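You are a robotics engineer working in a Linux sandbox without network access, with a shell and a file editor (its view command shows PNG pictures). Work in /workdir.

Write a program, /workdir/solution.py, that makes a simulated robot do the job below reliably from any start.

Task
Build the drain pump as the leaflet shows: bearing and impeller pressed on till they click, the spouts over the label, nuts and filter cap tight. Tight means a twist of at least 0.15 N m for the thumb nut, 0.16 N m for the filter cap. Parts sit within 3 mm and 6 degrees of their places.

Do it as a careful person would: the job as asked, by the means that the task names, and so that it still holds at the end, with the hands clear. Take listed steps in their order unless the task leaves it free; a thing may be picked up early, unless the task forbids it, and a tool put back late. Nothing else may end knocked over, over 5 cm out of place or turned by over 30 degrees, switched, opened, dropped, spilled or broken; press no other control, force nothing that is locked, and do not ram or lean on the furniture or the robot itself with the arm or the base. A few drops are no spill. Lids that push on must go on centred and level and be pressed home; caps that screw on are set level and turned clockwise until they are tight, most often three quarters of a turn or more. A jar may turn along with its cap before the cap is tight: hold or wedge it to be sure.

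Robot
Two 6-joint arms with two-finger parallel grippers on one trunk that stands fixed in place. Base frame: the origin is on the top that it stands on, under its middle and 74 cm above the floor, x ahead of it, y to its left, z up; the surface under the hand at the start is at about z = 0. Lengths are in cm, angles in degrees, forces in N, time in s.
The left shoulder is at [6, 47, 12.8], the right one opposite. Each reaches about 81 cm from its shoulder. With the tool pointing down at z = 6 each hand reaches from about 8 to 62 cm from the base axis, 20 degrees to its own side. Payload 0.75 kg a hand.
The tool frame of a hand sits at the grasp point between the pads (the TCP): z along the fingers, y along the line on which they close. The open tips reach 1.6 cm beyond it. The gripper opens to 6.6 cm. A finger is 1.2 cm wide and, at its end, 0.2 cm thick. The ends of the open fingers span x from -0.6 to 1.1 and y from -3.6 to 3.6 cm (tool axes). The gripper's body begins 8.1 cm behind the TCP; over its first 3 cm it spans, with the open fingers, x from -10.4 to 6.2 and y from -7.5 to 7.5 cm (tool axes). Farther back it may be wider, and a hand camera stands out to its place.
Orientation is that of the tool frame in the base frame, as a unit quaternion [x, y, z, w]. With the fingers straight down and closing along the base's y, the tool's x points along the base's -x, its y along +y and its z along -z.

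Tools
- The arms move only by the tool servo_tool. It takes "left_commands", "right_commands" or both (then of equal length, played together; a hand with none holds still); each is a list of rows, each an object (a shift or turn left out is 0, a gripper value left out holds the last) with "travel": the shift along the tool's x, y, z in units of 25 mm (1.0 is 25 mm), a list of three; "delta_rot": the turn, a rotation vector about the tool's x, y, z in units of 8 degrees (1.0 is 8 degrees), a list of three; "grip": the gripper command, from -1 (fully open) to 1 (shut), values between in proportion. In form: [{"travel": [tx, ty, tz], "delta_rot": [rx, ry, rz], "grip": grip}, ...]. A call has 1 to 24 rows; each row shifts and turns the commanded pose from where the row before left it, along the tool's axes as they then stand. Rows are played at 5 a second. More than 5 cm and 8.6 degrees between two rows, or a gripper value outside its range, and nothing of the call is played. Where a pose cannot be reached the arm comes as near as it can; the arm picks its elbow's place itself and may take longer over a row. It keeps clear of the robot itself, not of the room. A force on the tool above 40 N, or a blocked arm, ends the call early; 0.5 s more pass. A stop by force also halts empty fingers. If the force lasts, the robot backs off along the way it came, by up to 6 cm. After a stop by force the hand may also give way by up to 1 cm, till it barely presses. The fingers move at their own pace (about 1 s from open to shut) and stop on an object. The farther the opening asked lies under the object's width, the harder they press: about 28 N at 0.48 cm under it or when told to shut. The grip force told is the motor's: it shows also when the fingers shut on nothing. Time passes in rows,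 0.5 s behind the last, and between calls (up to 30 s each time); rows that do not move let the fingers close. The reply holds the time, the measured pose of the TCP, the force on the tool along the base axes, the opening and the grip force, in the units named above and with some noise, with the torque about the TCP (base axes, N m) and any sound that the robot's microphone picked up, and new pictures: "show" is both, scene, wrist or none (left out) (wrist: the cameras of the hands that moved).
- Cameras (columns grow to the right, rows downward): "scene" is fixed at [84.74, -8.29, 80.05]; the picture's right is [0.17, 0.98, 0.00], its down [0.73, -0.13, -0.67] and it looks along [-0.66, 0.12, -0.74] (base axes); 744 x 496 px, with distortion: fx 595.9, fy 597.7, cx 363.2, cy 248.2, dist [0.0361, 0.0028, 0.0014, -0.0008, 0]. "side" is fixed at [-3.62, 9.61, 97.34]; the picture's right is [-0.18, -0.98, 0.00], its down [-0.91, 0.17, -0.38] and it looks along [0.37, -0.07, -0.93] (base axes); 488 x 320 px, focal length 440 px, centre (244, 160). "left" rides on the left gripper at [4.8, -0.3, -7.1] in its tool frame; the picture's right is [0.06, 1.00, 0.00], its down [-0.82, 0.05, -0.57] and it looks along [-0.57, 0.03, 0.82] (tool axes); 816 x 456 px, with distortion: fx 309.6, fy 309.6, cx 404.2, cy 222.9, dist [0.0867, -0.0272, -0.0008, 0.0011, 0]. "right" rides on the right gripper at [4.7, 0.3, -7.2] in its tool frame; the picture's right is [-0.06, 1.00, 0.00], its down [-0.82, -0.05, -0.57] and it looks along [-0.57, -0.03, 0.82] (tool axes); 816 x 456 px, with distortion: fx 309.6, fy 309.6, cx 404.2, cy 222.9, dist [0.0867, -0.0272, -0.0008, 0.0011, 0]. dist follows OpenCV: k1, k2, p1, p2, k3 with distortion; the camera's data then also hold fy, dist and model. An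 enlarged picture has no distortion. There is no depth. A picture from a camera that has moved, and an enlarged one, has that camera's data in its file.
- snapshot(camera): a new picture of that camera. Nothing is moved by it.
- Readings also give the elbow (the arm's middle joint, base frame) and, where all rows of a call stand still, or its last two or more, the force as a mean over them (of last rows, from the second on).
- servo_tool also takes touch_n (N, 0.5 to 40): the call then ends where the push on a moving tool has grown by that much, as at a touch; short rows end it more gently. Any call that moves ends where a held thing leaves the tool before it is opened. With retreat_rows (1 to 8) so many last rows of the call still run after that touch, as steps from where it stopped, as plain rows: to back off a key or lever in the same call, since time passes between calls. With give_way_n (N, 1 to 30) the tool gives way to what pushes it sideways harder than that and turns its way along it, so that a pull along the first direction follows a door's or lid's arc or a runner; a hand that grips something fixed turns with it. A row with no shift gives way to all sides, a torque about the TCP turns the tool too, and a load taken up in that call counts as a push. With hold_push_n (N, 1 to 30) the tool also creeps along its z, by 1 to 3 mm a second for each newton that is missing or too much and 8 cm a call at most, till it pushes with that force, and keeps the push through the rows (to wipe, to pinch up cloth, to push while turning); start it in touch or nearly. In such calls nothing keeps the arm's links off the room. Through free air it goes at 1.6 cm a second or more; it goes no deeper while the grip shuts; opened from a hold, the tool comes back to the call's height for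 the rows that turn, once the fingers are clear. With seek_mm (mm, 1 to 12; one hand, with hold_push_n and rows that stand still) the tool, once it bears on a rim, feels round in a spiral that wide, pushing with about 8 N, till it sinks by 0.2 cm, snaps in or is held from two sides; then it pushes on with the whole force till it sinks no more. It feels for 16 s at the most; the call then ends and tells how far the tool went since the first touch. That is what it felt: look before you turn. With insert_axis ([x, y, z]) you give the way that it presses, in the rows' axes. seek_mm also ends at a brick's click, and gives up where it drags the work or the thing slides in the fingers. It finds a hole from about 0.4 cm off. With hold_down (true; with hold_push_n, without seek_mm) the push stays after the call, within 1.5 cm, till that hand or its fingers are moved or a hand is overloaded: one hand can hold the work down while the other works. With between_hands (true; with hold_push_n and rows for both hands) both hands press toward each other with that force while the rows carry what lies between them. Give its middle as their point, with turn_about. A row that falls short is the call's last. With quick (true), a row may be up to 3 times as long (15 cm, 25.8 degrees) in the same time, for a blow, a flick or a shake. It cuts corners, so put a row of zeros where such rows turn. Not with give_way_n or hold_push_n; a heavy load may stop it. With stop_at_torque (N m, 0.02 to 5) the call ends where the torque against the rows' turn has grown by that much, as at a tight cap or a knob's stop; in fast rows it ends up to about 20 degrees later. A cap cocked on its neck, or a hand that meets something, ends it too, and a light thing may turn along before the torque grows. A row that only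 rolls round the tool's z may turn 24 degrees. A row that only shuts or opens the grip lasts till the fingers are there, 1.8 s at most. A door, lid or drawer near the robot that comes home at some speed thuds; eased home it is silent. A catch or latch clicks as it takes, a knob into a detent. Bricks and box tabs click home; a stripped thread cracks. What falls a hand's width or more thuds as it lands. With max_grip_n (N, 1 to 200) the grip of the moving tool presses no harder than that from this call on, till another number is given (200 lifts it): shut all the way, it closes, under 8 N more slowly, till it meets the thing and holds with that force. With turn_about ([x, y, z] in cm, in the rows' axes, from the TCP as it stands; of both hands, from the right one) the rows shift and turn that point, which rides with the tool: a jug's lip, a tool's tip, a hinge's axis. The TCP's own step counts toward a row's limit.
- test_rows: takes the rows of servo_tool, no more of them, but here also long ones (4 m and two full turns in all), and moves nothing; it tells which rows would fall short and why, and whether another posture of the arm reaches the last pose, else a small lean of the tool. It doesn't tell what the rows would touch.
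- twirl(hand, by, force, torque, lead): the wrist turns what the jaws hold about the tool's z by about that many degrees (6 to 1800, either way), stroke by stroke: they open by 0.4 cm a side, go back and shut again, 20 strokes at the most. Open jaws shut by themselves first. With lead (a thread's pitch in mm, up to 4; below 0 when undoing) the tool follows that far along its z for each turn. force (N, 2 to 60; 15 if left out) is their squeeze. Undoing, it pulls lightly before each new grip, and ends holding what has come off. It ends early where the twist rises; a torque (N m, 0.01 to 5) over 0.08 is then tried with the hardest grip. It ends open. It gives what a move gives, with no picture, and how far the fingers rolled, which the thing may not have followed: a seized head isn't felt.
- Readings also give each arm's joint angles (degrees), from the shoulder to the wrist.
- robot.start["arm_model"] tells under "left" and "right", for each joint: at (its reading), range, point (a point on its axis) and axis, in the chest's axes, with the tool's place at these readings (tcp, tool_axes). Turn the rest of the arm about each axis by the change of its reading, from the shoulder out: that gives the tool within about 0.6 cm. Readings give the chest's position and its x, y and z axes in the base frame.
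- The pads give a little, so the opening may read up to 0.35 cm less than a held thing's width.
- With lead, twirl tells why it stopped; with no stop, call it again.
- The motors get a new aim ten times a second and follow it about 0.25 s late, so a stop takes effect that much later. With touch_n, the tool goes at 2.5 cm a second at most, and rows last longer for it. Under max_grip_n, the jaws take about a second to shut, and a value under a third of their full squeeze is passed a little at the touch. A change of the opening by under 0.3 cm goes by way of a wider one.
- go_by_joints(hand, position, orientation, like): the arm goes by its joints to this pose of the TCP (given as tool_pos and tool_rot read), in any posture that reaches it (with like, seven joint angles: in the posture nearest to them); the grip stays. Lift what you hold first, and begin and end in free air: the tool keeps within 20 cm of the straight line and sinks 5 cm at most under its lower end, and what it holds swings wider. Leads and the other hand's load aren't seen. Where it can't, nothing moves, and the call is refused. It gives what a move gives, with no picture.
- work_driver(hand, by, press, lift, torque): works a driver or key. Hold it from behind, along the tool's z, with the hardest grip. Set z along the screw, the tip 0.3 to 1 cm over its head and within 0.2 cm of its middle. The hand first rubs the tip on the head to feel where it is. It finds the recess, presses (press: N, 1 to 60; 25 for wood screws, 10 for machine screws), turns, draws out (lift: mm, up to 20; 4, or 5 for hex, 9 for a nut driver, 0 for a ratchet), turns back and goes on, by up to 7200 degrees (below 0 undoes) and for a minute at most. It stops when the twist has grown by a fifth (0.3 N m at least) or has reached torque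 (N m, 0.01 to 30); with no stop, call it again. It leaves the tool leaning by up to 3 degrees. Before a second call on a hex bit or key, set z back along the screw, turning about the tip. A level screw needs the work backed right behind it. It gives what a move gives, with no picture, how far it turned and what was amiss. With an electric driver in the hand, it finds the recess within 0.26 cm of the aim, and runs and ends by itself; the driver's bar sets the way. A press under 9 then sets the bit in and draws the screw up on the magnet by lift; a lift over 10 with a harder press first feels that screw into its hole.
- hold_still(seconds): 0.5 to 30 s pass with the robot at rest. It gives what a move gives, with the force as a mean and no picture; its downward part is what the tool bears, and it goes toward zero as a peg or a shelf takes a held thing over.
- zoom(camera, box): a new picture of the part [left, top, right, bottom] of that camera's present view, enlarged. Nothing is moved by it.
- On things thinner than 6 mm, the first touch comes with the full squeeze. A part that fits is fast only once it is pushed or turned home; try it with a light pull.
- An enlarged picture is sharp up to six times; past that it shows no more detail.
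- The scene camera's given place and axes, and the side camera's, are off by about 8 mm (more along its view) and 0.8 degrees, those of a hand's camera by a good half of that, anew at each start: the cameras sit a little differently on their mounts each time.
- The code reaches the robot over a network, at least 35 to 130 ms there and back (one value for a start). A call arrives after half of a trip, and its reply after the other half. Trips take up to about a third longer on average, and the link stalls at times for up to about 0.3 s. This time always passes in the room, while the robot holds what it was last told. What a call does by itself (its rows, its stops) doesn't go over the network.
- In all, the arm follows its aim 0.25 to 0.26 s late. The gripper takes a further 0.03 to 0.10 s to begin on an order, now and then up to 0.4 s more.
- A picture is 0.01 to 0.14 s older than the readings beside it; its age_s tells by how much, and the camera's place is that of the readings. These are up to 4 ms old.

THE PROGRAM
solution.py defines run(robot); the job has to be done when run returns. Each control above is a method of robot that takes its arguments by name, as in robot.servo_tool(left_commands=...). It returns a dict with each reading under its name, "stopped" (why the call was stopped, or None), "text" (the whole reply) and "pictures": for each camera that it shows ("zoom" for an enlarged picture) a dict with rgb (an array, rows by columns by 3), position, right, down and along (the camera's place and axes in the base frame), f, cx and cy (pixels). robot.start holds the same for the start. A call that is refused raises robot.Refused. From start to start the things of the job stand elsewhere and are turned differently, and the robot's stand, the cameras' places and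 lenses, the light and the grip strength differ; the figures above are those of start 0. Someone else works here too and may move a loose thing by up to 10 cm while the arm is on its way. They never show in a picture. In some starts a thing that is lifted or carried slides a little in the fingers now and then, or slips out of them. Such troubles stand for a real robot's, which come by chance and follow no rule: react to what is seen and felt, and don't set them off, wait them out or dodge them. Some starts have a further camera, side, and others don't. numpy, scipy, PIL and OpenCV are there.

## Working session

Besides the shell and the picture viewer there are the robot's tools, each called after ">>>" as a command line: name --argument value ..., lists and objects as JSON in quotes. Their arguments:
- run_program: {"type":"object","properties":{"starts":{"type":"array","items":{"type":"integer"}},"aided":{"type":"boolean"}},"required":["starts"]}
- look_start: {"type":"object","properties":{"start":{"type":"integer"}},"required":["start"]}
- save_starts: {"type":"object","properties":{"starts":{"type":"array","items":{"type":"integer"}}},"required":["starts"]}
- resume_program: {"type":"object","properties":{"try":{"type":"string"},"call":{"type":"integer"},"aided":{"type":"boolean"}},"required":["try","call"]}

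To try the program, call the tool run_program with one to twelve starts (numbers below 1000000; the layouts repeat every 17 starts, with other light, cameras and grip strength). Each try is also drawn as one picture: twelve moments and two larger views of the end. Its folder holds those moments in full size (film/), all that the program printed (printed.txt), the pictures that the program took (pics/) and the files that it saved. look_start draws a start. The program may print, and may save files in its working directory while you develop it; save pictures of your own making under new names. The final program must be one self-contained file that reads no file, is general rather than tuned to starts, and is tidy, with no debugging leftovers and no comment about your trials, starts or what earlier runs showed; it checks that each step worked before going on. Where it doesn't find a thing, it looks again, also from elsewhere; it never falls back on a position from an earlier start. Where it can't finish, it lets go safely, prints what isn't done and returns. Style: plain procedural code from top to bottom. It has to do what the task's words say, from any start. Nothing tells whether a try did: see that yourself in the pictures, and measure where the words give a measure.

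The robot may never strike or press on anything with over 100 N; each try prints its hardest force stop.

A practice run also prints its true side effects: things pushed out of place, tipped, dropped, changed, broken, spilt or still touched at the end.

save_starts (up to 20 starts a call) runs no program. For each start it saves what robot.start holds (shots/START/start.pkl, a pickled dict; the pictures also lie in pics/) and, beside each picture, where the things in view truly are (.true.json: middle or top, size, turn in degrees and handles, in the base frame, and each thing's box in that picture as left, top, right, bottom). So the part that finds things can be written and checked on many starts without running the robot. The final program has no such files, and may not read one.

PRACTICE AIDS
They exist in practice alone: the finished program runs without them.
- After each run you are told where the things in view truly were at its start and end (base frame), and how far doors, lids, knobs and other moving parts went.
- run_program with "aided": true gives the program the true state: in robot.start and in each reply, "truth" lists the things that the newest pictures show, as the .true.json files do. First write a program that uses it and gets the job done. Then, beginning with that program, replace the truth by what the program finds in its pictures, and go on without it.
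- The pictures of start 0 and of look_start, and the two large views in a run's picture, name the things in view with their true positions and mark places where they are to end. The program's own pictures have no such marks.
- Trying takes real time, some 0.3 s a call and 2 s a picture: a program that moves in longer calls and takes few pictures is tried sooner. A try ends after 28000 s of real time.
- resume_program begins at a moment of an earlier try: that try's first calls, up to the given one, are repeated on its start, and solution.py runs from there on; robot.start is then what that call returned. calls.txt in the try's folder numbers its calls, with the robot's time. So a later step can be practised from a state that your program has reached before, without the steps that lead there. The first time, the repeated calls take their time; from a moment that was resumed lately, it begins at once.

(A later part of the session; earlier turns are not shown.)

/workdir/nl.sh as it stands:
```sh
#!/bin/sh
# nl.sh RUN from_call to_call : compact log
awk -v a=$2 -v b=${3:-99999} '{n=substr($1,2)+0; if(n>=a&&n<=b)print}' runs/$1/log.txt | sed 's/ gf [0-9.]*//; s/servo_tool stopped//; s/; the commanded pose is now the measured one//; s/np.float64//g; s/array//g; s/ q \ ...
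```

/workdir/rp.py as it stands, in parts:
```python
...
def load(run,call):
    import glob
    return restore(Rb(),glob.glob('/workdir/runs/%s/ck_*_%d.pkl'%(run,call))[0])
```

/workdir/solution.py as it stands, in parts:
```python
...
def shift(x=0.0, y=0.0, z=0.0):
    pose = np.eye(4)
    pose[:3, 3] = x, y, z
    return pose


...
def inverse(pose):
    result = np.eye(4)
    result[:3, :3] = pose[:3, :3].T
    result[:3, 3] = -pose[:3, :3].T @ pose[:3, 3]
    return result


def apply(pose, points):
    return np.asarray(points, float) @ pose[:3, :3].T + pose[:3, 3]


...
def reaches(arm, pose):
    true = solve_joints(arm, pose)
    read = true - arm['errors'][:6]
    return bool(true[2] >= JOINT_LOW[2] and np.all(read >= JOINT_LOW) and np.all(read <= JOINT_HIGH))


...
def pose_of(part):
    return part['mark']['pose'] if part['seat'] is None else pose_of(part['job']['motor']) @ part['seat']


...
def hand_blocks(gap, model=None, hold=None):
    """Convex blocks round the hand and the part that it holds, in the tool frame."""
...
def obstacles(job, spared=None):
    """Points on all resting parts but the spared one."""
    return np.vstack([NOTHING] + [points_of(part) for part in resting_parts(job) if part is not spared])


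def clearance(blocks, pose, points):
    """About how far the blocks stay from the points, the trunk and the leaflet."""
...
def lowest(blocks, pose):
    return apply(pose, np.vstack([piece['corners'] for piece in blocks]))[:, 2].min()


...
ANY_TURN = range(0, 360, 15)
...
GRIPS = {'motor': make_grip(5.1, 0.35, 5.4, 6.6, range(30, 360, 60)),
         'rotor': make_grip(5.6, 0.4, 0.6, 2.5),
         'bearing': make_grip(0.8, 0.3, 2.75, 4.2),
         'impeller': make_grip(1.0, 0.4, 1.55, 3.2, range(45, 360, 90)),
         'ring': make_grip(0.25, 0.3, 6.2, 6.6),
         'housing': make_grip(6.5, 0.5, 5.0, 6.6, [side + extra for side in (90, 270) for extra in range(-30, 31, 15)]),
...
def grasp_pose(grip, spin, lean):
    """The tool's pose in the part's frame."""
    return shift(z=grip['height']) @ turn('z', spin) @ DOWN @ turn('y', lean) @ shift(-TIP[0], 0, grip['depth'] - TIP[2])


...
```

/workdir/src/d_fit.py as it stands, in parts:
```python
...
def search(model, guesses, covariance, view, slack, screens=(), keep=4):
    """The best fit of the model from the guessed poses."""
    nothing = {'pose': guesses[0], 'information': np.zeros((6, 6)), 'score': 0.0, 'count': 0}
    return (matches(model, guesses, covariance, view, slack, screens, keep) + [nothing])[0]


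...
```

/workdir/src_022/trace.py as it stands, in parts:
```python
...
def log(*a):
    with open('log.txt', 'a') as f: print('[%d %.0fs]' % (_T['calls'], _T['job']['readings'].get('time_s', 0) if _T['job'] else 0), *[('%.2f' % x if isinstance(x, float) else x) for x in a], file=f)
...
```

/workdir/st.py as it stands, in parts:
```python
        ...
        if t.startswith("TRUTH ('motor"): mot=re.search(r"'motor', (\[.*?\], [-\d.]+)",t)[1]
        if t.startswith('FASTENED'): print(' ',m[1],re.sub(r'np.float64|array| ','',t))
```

View /workdir/pics/m.png

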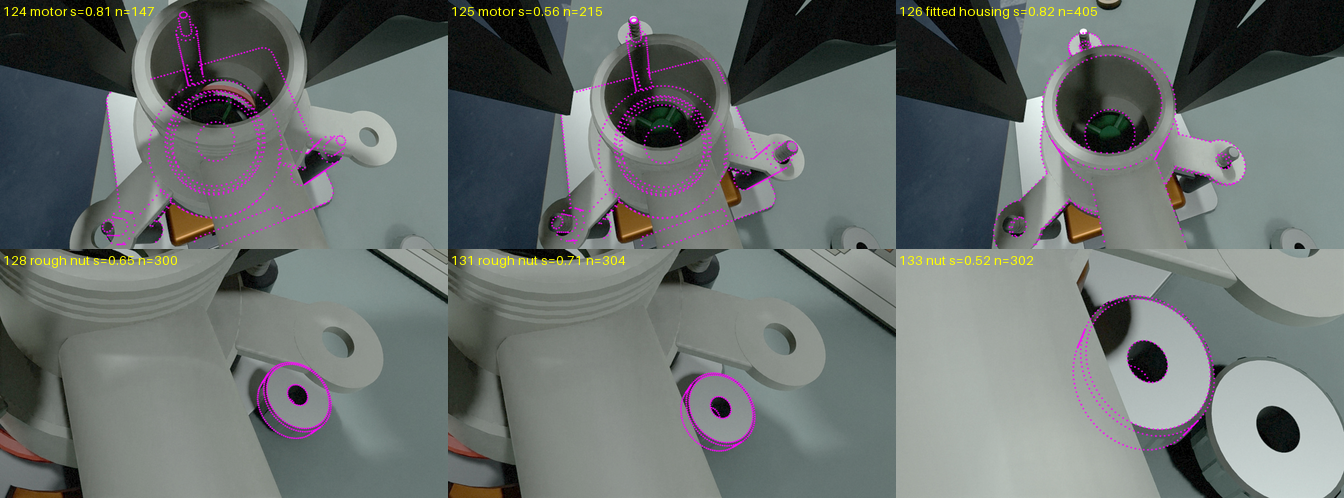

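```bash
cd /workdir && grep -n "CHECKPOINT cap" runs/023_start39/log.txt; W=200 ./nl.sh 023_start39 535 600 | grep -v "cell\|rivals" | head -60; python - <<'E'
import json,glob
for n in range(17):
    for t in json.load(open(glob.glob('/workdir/shots/%d/pics/*scene*.true.json'%n)[0]))['things']:
        if t['name']=='leaflet': print(n,t['centre'],t['yaw'],t['size'] if n<2 else '',end=';')
E
```

```text
458:[518 876s] CHECKPOINT cap real 1611 cpu 61
[535 904s] entered -0.11 right [24.8 -0.09 12.95] axis [0.27 0.93] gap 5.64 F [1.3, 0.7, 2.9] T [-0.08, 0.11, 0.13] q6 -3.3
[536 905s] pressed -0.06 right [24.8 -0.08 12.65] axis [0.49 1.21] gap 5.62 F [-3.0, -5.7, 1.2] T [0.17, 0.0, 0.11] q6 -3.2
[539 908s] #189 motor s=0.79 n=265 [24.87 -0.03 0.87] tilt 0.5 d [-0.02 -0. -0.03 -0.1 -0.34 -0.09]
[540 908s] #190 fitted cap s=0.68 n=415 [24.79 -0.01 12.65] tilt 0.6 d [-0.04 0.01 -0.05 -0.42 0.41 1.05]
[540 908s] MISFIT cap felt True seen (([ 0.04, 0.01, -0.05]), (0.6))
[543 913s] trimmed [24.78 -0.16 15.6 ] right [24.82 -0.19 16.41] axis [-0.22 -0.25] gap 6.54 F [-1.4, -1.3, -4.3] T [0.07, -0.13, -0.1] q6 -3.6
[544 916s] straddle [24.78 -0.16 13.5 ] right [24.91 -0.22 13.43] axis [0.03 0.61] gap 6.54 F [5.9, 10.1, 1.4] T [-0.08, 0.07, 0.08] q6 -3.4
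[547 918s] #191 fitted cap s=0.56 n=397 [24.8 -0.04 12.63] tilt 0.3 d [-0.03 -0.02 0.83 -0.13 -0.08 1.54]
[547 918s] offset [-0.32 0.13 0. ] -0.13 right [25.29 0.03 13.37] axis [-0.06 0.61] gap 6.54 F [3.0, 8.5, -0.2] T [-0.07, 0.07, -0.05] q6 -102.5
[548 922s] step 0.07 right [25.28 -0.21 13.34] axis [-0.55 -0.02] gap 5.68 F [-4.4, -10.9, -0.2] T [0.05, -0.04, 0.12] q6 -87.7
[549 923s] step 0.10 right [25.2 -0.28 13.32] axis [-0.48 0.1 ] gap 5.68 F [1.8, 0.3, 6.1] T [-0.14, 0.14, 0.15] q6 -71.7
[550 924s] step 0.09 right [25.12 -0.35 13.27] axis [-0.43 -0.03] gap 5.68 F [0.8, 1.5, 7.2] T [-0.16, 0.19, 0.14] q6 -55.8
[551 925s] step 0.10 right [24.99 -0.38 13.26] axis [-0.39 0.1 ] gap 5.68 F [-0.8, -4.0, 3.1] T [0.05, 0.09, 0.15] q6 -39.8
[553 927s] #192 fitted cap s=0.56 n=393 [24.7 -0.15 12.59] tilt 0.4 d [ -0.35 -0.12 0.8 -0.45 -0.11 115.68]
[553 927s] offset [-0.34 0.17 0.15] 0.25 right [25.2 -0.06 13.75] axis [-0.21 0.28] gap 6.59 F [0.7, 2.7, 0.9] T [-0.09, 0.01, -0.08] q6 -102.6
[555 934s] #193 fitted cap s=0.57 n=393 [24.7 -0. 12.39] tilt 0.2 d [-0.15 0.06 0.6 -0.17 -0.05 98.07]
[555 934s] offset [-0.17 -0.05 0.04] 0.14 right [25. -0.09 13.64] axis [-0.31 0.41] gap 6.59 F [-1.9, -4.6, -1.9] T [0.09, -0.04, -0.09] q6 -102.2
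[557 943s] #194 fitted cap s=0.55 n=399 [24.71 -0.04 12.25] tilt 0.4 d [-0.18 0.07 0.46 -0.35 -0.17 81.53]
[557 943s] offset [-0.2 -0.06 0.03] 0.13 right [25.04 -0.14 13.63] axis [-0.19 0.4 ] gap 6.59 F [-1.0, -4.8, -2.2] T [0.04, -0.04, -0.06] q6 -102.1
[559 950s] #195 fitted cap s=0.56 n=405 [24.69 0.03 12.09] tilt 0.5 d [-0.08 -0.01 0.3 -0.24 -0.32 64.07]
[559 950s] offset [-0.09 0.02 0.09] 0.19 right [24.92 0.01 13.69] axis [-0.33 0.19] gap 6.59 F [-0.4, -2.6, -0.8] T [-0.04, -0.08, -0.09] q6 
[561 958s] #196 fitted cap s=0.59 n=405 [24.57 -0.31 12.12] tilt 1.5 d [ 0.39 -0.52 0.33 -0.38 2.12 136.42]
[561 958s] offset [0.46 0.45 0.07] 0.17 right [24.33 0.18 13.67] axis [-0.09 0.28] gap 6.59 F [0.2, 5.6, 2.4] T [-0.21, 0.03, -0.16] q6 
[563 965s] #197 fitted cap s=0.56 n=373 [24.34 -0.15 11.82] tilt 0.3 d [ -0.51 0.16 0.02 -0.4 0.52 138.73]
[563 965s] offset [-0.54 -0.08 0. ] -0.00 right [25. -0.33 13.5 ] axis [-0.09 0.27] gap 6.59 F [-0.7, 1.1, 0.2] T [0.01, -0.03, -0.11] q6 -102.3
[564 968s] step 0.05 right [25.03 -0.4 13.43] axis [-0.51 -0.38] gap 5.60 F [3.2, 4.0, 8.8] T [-0.13, 0.05, 0.14] q6 -87.5
[565 969s] step 0.09 right [24.94 -0.55 13.4 ] axis [-0.56 -0.1 ] gap 5.60 F [-1.4, -7.9, 4.4] T [0.02, -0.02, 0.18] q6 -71.4
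[566 970s] step 0.09 right [24.83 -0.65 13.4 ] axis [-0.42 -0.02] gap 5.60 F [-0.3, -4.3, 4.9] T [0.02, -0.05, 0.18] q6 -55.4
[567 971s] step 0.05 right [24.65 -0.72 13.38] axis [-0.53 -0.08] gap 5.60 F [-0.4, -4.4, 4.5] T [0.03, 0.0, 0.14] q6 -39.3
[569 973s] #198 fitted cap s=0.57 n=411 [24.27 -0.77 11.92] tilt 0.9 d [ 0.4 -0.56 0.12 -0.87 0.85 103.21]
[569 973s] offset [0.47 0.47 0. ] 0.02 right [24.02 -0.24 13.51] axis [0.06 0.61] gap 6.59 F [-3.5, -6.3, -1.8] T [0.03, -0.03, -0.09] q6 -102.1
[570 976s] step 0.06 right [24.23 -0.21 13.34] axis [-0.34 -0.65] gap 5.57 F [-2.7, -3.4, 2.4] T [0.01, -0.13, 0.15] q6 -87.5
[571 977s] step 0.05 right [24.21 -0.24 13.3 ] axis [-0.4 -0.65] gap 5.57 F [-3.1, -4.9, -0.2] T [-0.02, -0.07, 0.14] q6 -71.4
[572 978s] step 0.04 right [24.24 -0.2 13.25] axis [-0.67 -0.93] gap 5.57 F [1.8, 8.0, 6.1] T [-0.17, 0.21, 0.13] q6 -55.3
[573 980s] step 0.04 right [24.28 -0.3 13.26] axis [-0.74 -0.92] gap 5.57 F [-3.6, -6.5, 0.0] T [0.15, -0.17, 0.13] q6 -39.6
[575 982s] #199 fitted cap s=0.18 n=372 [24.02 0.03 12.48] tilt 3.6 d [ -0.23 0.53 0.68 2.4 -3.12 105.26]
[575 982s] #200 fitted cap s=0.20 n=205 [24.21 -0.96 16.13] tilt 4.2 d [ -0.05 -0.46 4.33 -0.61 -4.67 108.68]
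[578 988s] #201 motor s=0.18 n=303 [23.67 -0.36 0.94] tilt 0.6 d [-0.61 0.15 0.04 -0.52 -0.02 -0.52]
[579 988s] #202 rough motor s=0.17 n=420 [24.28 -2.22 0.92] tilt 1.0 d [-0. -1.71 0.03 -0.78 -0.41 31.65]
[580 988s] #203 motor s=0.16 n=420 [24.45 -2.1 0.85] tilt 1.5 d [ 0.17 -1.58 -0.05 -1.39 -0.22 32.22]
[580 988s] LOSE motor [24.28 -0.51 0.9 ]
[581 995s] VISIT right [24.28 -0.51 1.9 ] [20.95 -6.71 17.55]
[587 995s] #210 lead motor s=0.52 n=828 [26.33 -2.51 0.87] tilt 0.6
[588 1022s] VISIT right [26.42 -2. 6.17] [27.67 -8.95 18.92]
[589 1022s] #211 rough motor s=0.74 n=599 [26.34 -2.46 0.91] tilt 0.6 d [ 0.01 0.04 0.04 0.08 -0.05 0.08]
[590 1022s] #212 motor s=0.73 n=600 [26.34 -2.47 0.91] tilt 0.6 d [ 0.01 0.04 0.04 0.07 -0.07 0.06]
[591 1022s] #213 collar s=0.75 n=230 [24.56 17.29 1. ] tilt 0.3 d [ 0.07 0. 0.08 0.27 0.03 -0.15]
[591 1022s] LOSE motor [26.27 -2.5 0.9 ]
[593 1031s] VISIT left [23. 5. 1.9] [21.28 16.84 17.08]
[596 1031s] #217 lead motor s=0.48 n=895 [26.43 -2.71 0.85] tilt 0.6
[597 1046s] VISIT left [26.51 -2.16 6.14] [24.32 9.63 18.65]
[598 1046s] #218 rough motor s=0.65 n=777 [26.41 -2.6 0.88] tilt 0.6 d [-0.02 0.11 0.03 0.3 -0.04 -0.17]
[599 1046s] #219 motor s=0.66 n=775 [26.4 -2.6 0.88] tilt 0.6 d [-0.02 0.11 0.03 0.27 -0.03 -0.17]
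[599 1046s] LOSE motor [26.39 -2.59 0.9 ]
0 [60.2, 1.1, 14.2] -89.0 [42.0, 19.3, 26.5];1 [58.3, 3.6, 14.2] -89.0 [42.0, 19.3, 26.5];2 [58.6, -2.6, 14.2] -90.0 ;3 [57.8, -5.8, 14.2] -92.0 ;4 [59.0, 9.1, 14.2] -88.0 ;5 [59.2, 1.0, 14.2] -92.0 ;6 [60.3, -5.0, 14.2] -90.0 ;7 [59.4, -4.1, 14.2] -91.0 ;8 [58.6, -6.1, 14.2] -87.0 ;9 [60.0, -2.7, 14.2] -90.0 ;10 [57.6, -4.6, 14.2] -90.0 ;11 [59.0, 1.2, 14.2] -90.0 ;12 [59.3, -7.2, 14.2] -92.0 ;13 [59.1, -4.3, 14.2] -92.0 ;14 [60.5, -1.3, 14.2] -90.0 ;15 [60.0, -1.5, 14.2] -90.0 ;16 [60.9, -0.9, 14.2] -90.0 ;
```

```bash
cd /workdir && cat > cs.py <<'E'
import sys,re
# cs.py KIND RUN...: twist/Fz per step of the last pressed strokes
for run in sys.argv[2:]:
    out=[]
    for l in open('runs/%s/log.txt'%run):
        m=re.match(r'\[(\d+) (\d+)s\]\s*(.*)',l)
        if not m: continue
        t=m[3]
        if t.startswith('step'): out.append('%d/%d'%(round(100*float(t.split()[1])),float(re.search(r' F \[(.*?)\]',t)[1].split(',')[2])))
        if t.startswith('straddle'): out=[]
        if t.startswith('offset') and out[-1:]!=['|']: out.append('|')
        if t.startswith('FASTENED '+sys.argv[1]): print(run[9:],m[1],*out[-26:],t.split()[2],re.findall(r'-?\d+\.\d*',t)[2:3])
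E
python cs.py cap $(cd runs; ls -d 023_* 022_*)
```

```text
1 707 | 5/10 3/4 -1/9 5/4 | 4/3 3/7 2/7 5/5 | 3/10 2/6 5/3 3/11 | 1/11 9/7 7/5 6/7 | 25/11 31/12 True ['-0.04']
12 731 | 3/6 3/8 2/4 3/9 | 15/9 24/9 28/8 True ['-0.02']
3 632 | 4/9 6/10 -3/0 4/4 | 7/10 22/11 22/11 32/5 True ['-0.01']
4 648 | 5/10 2/7 5/4 5/4 | 0/7 -1/7 1/5 10/3 | 24/10 30/4 True ['-0.01']
6 690 | 3/4 7/2 6/0 6/0 | 6/7 6/6 20/0 26/4 31/0 True ['-0.03']
8 789 | 6/9 13/3 9/11 5/5 6/4 | 19/10 28/7 35/3 True ['0.04']
9 629 | 7/5 8/4 9/7 6/6 | 18/6 25/8 35/10 True ['-0.07']
34 548 | 9/11 8/10 10/1 6/1 | 8/10 28/1 28/6 True ['-0.07']
37 606 | 0/7 3/6 5/0 4/8 | 16/10 22/10 35/12 True ['-0.06']
41 655 | 6/9 5/5 -1/3 4/3 | 14/9 24/11 27/11 True ['-0.03']
42 573 | 4/6 7/7 3/4 3/4 | 21/11 27/7 40/7 True ['-0.02']
47 551 | 4/8 7/4 5/7 4/1 False ['0.77']
47 612 | 11/6 10/7 4/8 6/3 | 5/5 8/3 6/6 11/7 7/8 | 6/11 6/8 5/6 3/9 | 3/8 6/11 6/3 8/5 | 5/10 6/8 27/6 38/8 True ['-0.07']
48 610 | 8/11 12/10 7/6 5/4 3/1 | 8/12 18/6 26/10 31/7 True ['-0.04']
49 615 | 11/3 14/7 8/3 2/4 4/2 7/3 | False ['-0.04']
49 630 | 36/5 True ['-0.06']
50 509 | 7/4 8/3 8/9 6/0 | 4/11 6/9 5/5 6/5 | 6/11 16/4 21/4 28/4 True ['-0.04']
```

```bash
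cd /workdir && S=.55 python tv.py 023_start39 195 196 197 198 199 202; W=200 ./nl.sh 023_start47 538 551 | grep -v step;  W=200 ./nl.sh 023_start49 602 615 | grep -v step
```

```text
[538 927s] straddle [25.83 3.01 13.5 ] left [25.89 3.05 13.6 ] axis [0.26 0.05] gap 6.57 F [4.6, -12.7, 3.0] T [0.09, -0.01, -0.1] q6 
[541 930s] #184 fitted cap s=0.49 n=400 [25.95 2.7 12.63] tilt 0.6 d [ 0.07 -0.18 0.83 0.18 0.65 45.06]
[541 930s] offset [0.02 0.02 0. ] 0.08 left [25.86 2.61 13.57] axis [0.01 0.07] gap 6.57 F [1.7, -1.6, 0.5] T [0.02, 0.04, -0.11] q6 99.6
[547 938s] #185 fitted cap s=0.44 n=395 [25.78 2.97 12.58] tilt 0.6 d [-0.02 0.12 0.78 0.36 0.55 7.1 ]
[547 938s] #186 fitted cap s=0.44 n=396 [25.79 2.97 12.58] tilt 0.5 d [-0.02 0.12 0.78 0.35 0.49 6.97]
[550 945s] #187 motor s=0.63 n=236 [25.76 2.96 0.88] tilt 0.4 d [-0.06 0.12 -0.02 0.17 0.48 1.54]
[551 945s] #188 fitted cap s=0.51 n=383 [25.83 2.95 12.57] tilt 0.2 d [ 0.02 -0. 0.77 -0.26 -0.08 5.23]
[551 945s] FASTENED cap False (([-0.01, -0. , 0.77]), (0.3))
[602 984s] #199 fitted cap s=0.60 n=389 [25.55 -2.05 12.56] tilt 0.8 d [ -0.33 -0.25 0.77 1. -0.6 137.39]
[602 984s] offset [-0.25 0.33 0.17] 0.27 right [26.03 -1.84 13.77] axis [ 0.17 -0.13] gap 6.60 F [2.9, 7.0, 1.1] T [-0.11, 0.04, -0.05] q6 -99.7
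[604 992s] #200 fitted cap s=0.64 n=404 [25.54 -1.91 12.41] tilt 0.9 d [ -0.03 0.15 0.62 1.04 -0.57 120.07]
[604 992s] offset [-0.05 -0.15 0.07] 0.17 right [25.71 -2.09 13.67] axis [0.44 0.22] gap 6.60 F [-3.1, -6.0, -2.9] T [0.1, -0.04, -0.1] q6 -100.1
[606 999s] #201 fitted cap s=0.68 n=373 [25.54 -2.05 12.26] tilt 0.6 d [ -0.14 -0.09 0.47 0.68 0.02 102.58]
[606 999s] offset [-0.11 0.12 0.12] 0.22 right [25.82 -2. 13.72] axis [ 0.29 -0.02] gap 6.60 F [3.4, 4.6, 1.8] T [-0.09, 0.07, -0.05] q6 -99.9
[608 1008s] #202 fitted cap s=0.66 n=409 [25.45 -2.15 12.07] tilt 0.6 d [-0.14 -0.06 0.28 0.66 0. 84.66]
[608 1008s] offset [-0.11 0.09 0.18] 0.28 right [25.74 -2.12 13.78] axis [ 0.29 -0.03] gap 6.60 F [-1.5, -4.3, -2.5] T [-0.02, -0.01, -0.11] q6 -99.7
[610 1016s] #203 fitted cap s=0.62 n=408 [25.44 -2.05 11.93] tilt 0.7 d [-0.11 0.01 0.13 0.63 0.15 67.65]
[610 1016s] offset [-0.1 0.01 0.1 ] 0.20 right [25.69 -2.1 13.69] axis [ 0.17 -0.03] gap 6.60 F [0.1, 0.0, -1.0] T [0.05, 0.04, -0.08] q6 -99.6
[611 1022s] ! in row 14 (right hand): the torque grew by the amount asked []
[614 1025s] #204 motor s=0.70 n=295 [25.35 -2.13 0.9 ] tilt 0.7 d [-0.18 -0.08 -0. -0.13 0.58 -2.43]
[615 1025s] #205 fitted cap s=0.72 n=416 [25.46 -2.11 11.76] tilt 1.0 d [ 0.05 0.02 -0.04 0.69 0.67 51.44]
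[615 1025s] FASTENED cap False (([-0.04, 0.04, -0.04]), (0.8))
```

View /workdir/pics/m.png

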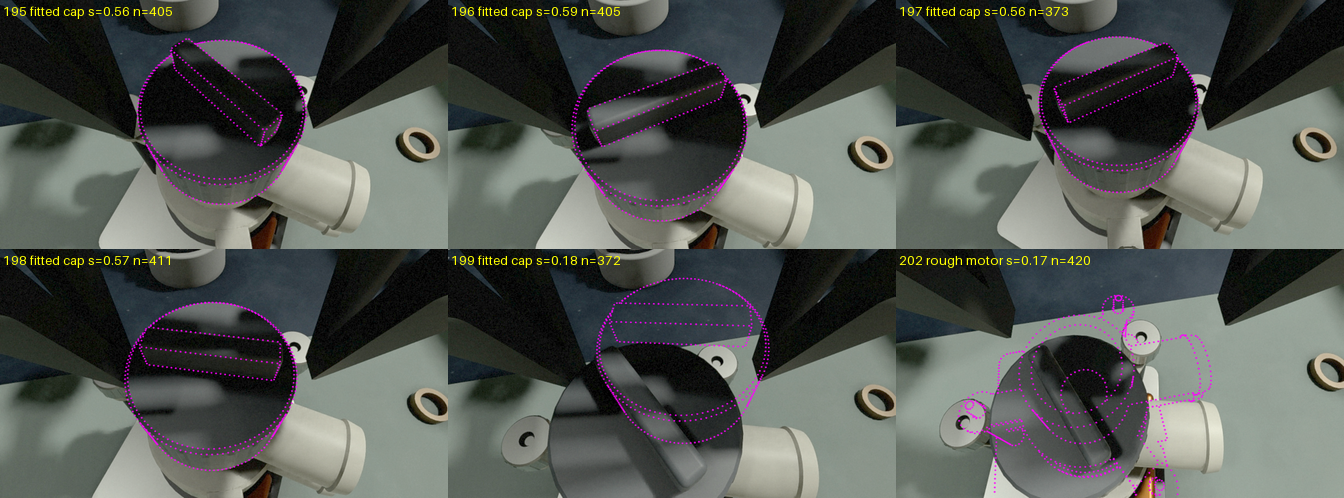

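```bash
cd /workdir && ls runs/023_start44/*.pkl | tail -12; cat > /tmp/t.py <<'E'
exec(open('/workdir/solution.py').read())
import glob
f=sorted(glob.glob('/workdir/runs/023_start44/ck_nut_*.pkl'))[-1]
job=pickle.load(open(f,'rb'))[0]
part=[p for p in job['parts'] if p['kind']=='nut' and p['seat'] is None][0]
print(apply(inverse(pose_of(job['motor'])),pose_of(part)[:3,3]))
grip=GRIPS['nut']
for opening in (3.8,3.2):
  pts,blocks=obstacles(job,part),hand_blocks(opening)
  res=[]
  for lean in range(-60,61,10):
    for spin in ANY_TURN:
        pose=pose_of(part)@grasp_pose(grip,spin,lean)
        res.append((round(clearance(blocks,pose,pts),2),lean,spin,[reaches(a,pose) for a in job['arms']],round(lowest(blocks,pose),1),round(clearance(blocks,pose@shift(z=-2.5),pts),2)))
  for r in sorted(res)[::-1][:8]: print(opening,r)
E
python /tmp/t.py | sed 's/np.float64//g'
```

```text
runs/023_start44/ck_bearing_104.pkl
runs/023_start44/ck_housing_219.pkl
runs/023_start44/ck_impeller_183.pkl
runs/023_start44/ck_motor_64.pkl
runs/023_start44/ck_nut_241.pkl
runs/023_start44/ck_nut_325.pkl
runs/023_start44/ck_nut_410.pkl
runs/023_start44/ck_ring_202.pkl
runs/023_start44/ck_rotor_84.pkl
runs/023_start44/trace.pkl
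[ 1.81 -7.8  -0.07]
3.8 ((-0.15), 60, 300, [False, False], (-3.0), (0.58))
3.8 ((-0.49), 60, 120, [False, False], (-3.1), (0.34))
3.8 ((-0.5), -50, 315, [False, True], (1.2), (-0.52))
3.8 ((-0.62), 60, 285, [False, False], (-3.0), (0.27))
3.8 ((-0.65), 40, 135, [True, True], (1.2), (-0.75))
3.8 ((-0.7), 50, 315, [False, True], (-0.4), (-0.45))
3.8 ((-0.73), 60, 315, [False, False], (-3.0), (0.07))
3.8 ((-0.73), -60, 135, [False, False], (-0.2), (-0.06))
3.2 ((-0.15), 60, 300, [False, False], (-3.0), (0.58))
3.2 ((-0.49), 60, 120, [False, False], (-3.1), (0.52))
3.2 ((-0.5), -50, 315, [False, True], (1.2), (-0.52))
3.2 ((-0.62), 60, 285, [False, False], (-3.0), (0.14))
3.2 ((-0.65), 40, 135, [True, True], (1.2), (-0.75))
3.2 ((-0.66), 60, 315, [False, False], (-3.0), (0.34))
3.2 ((-0.66), -60, 135, [False, False], (-0.2), (-0.06))
3.2 ((-0.68), 50, 315, [False, True], (-0.4), (-0.45))
```

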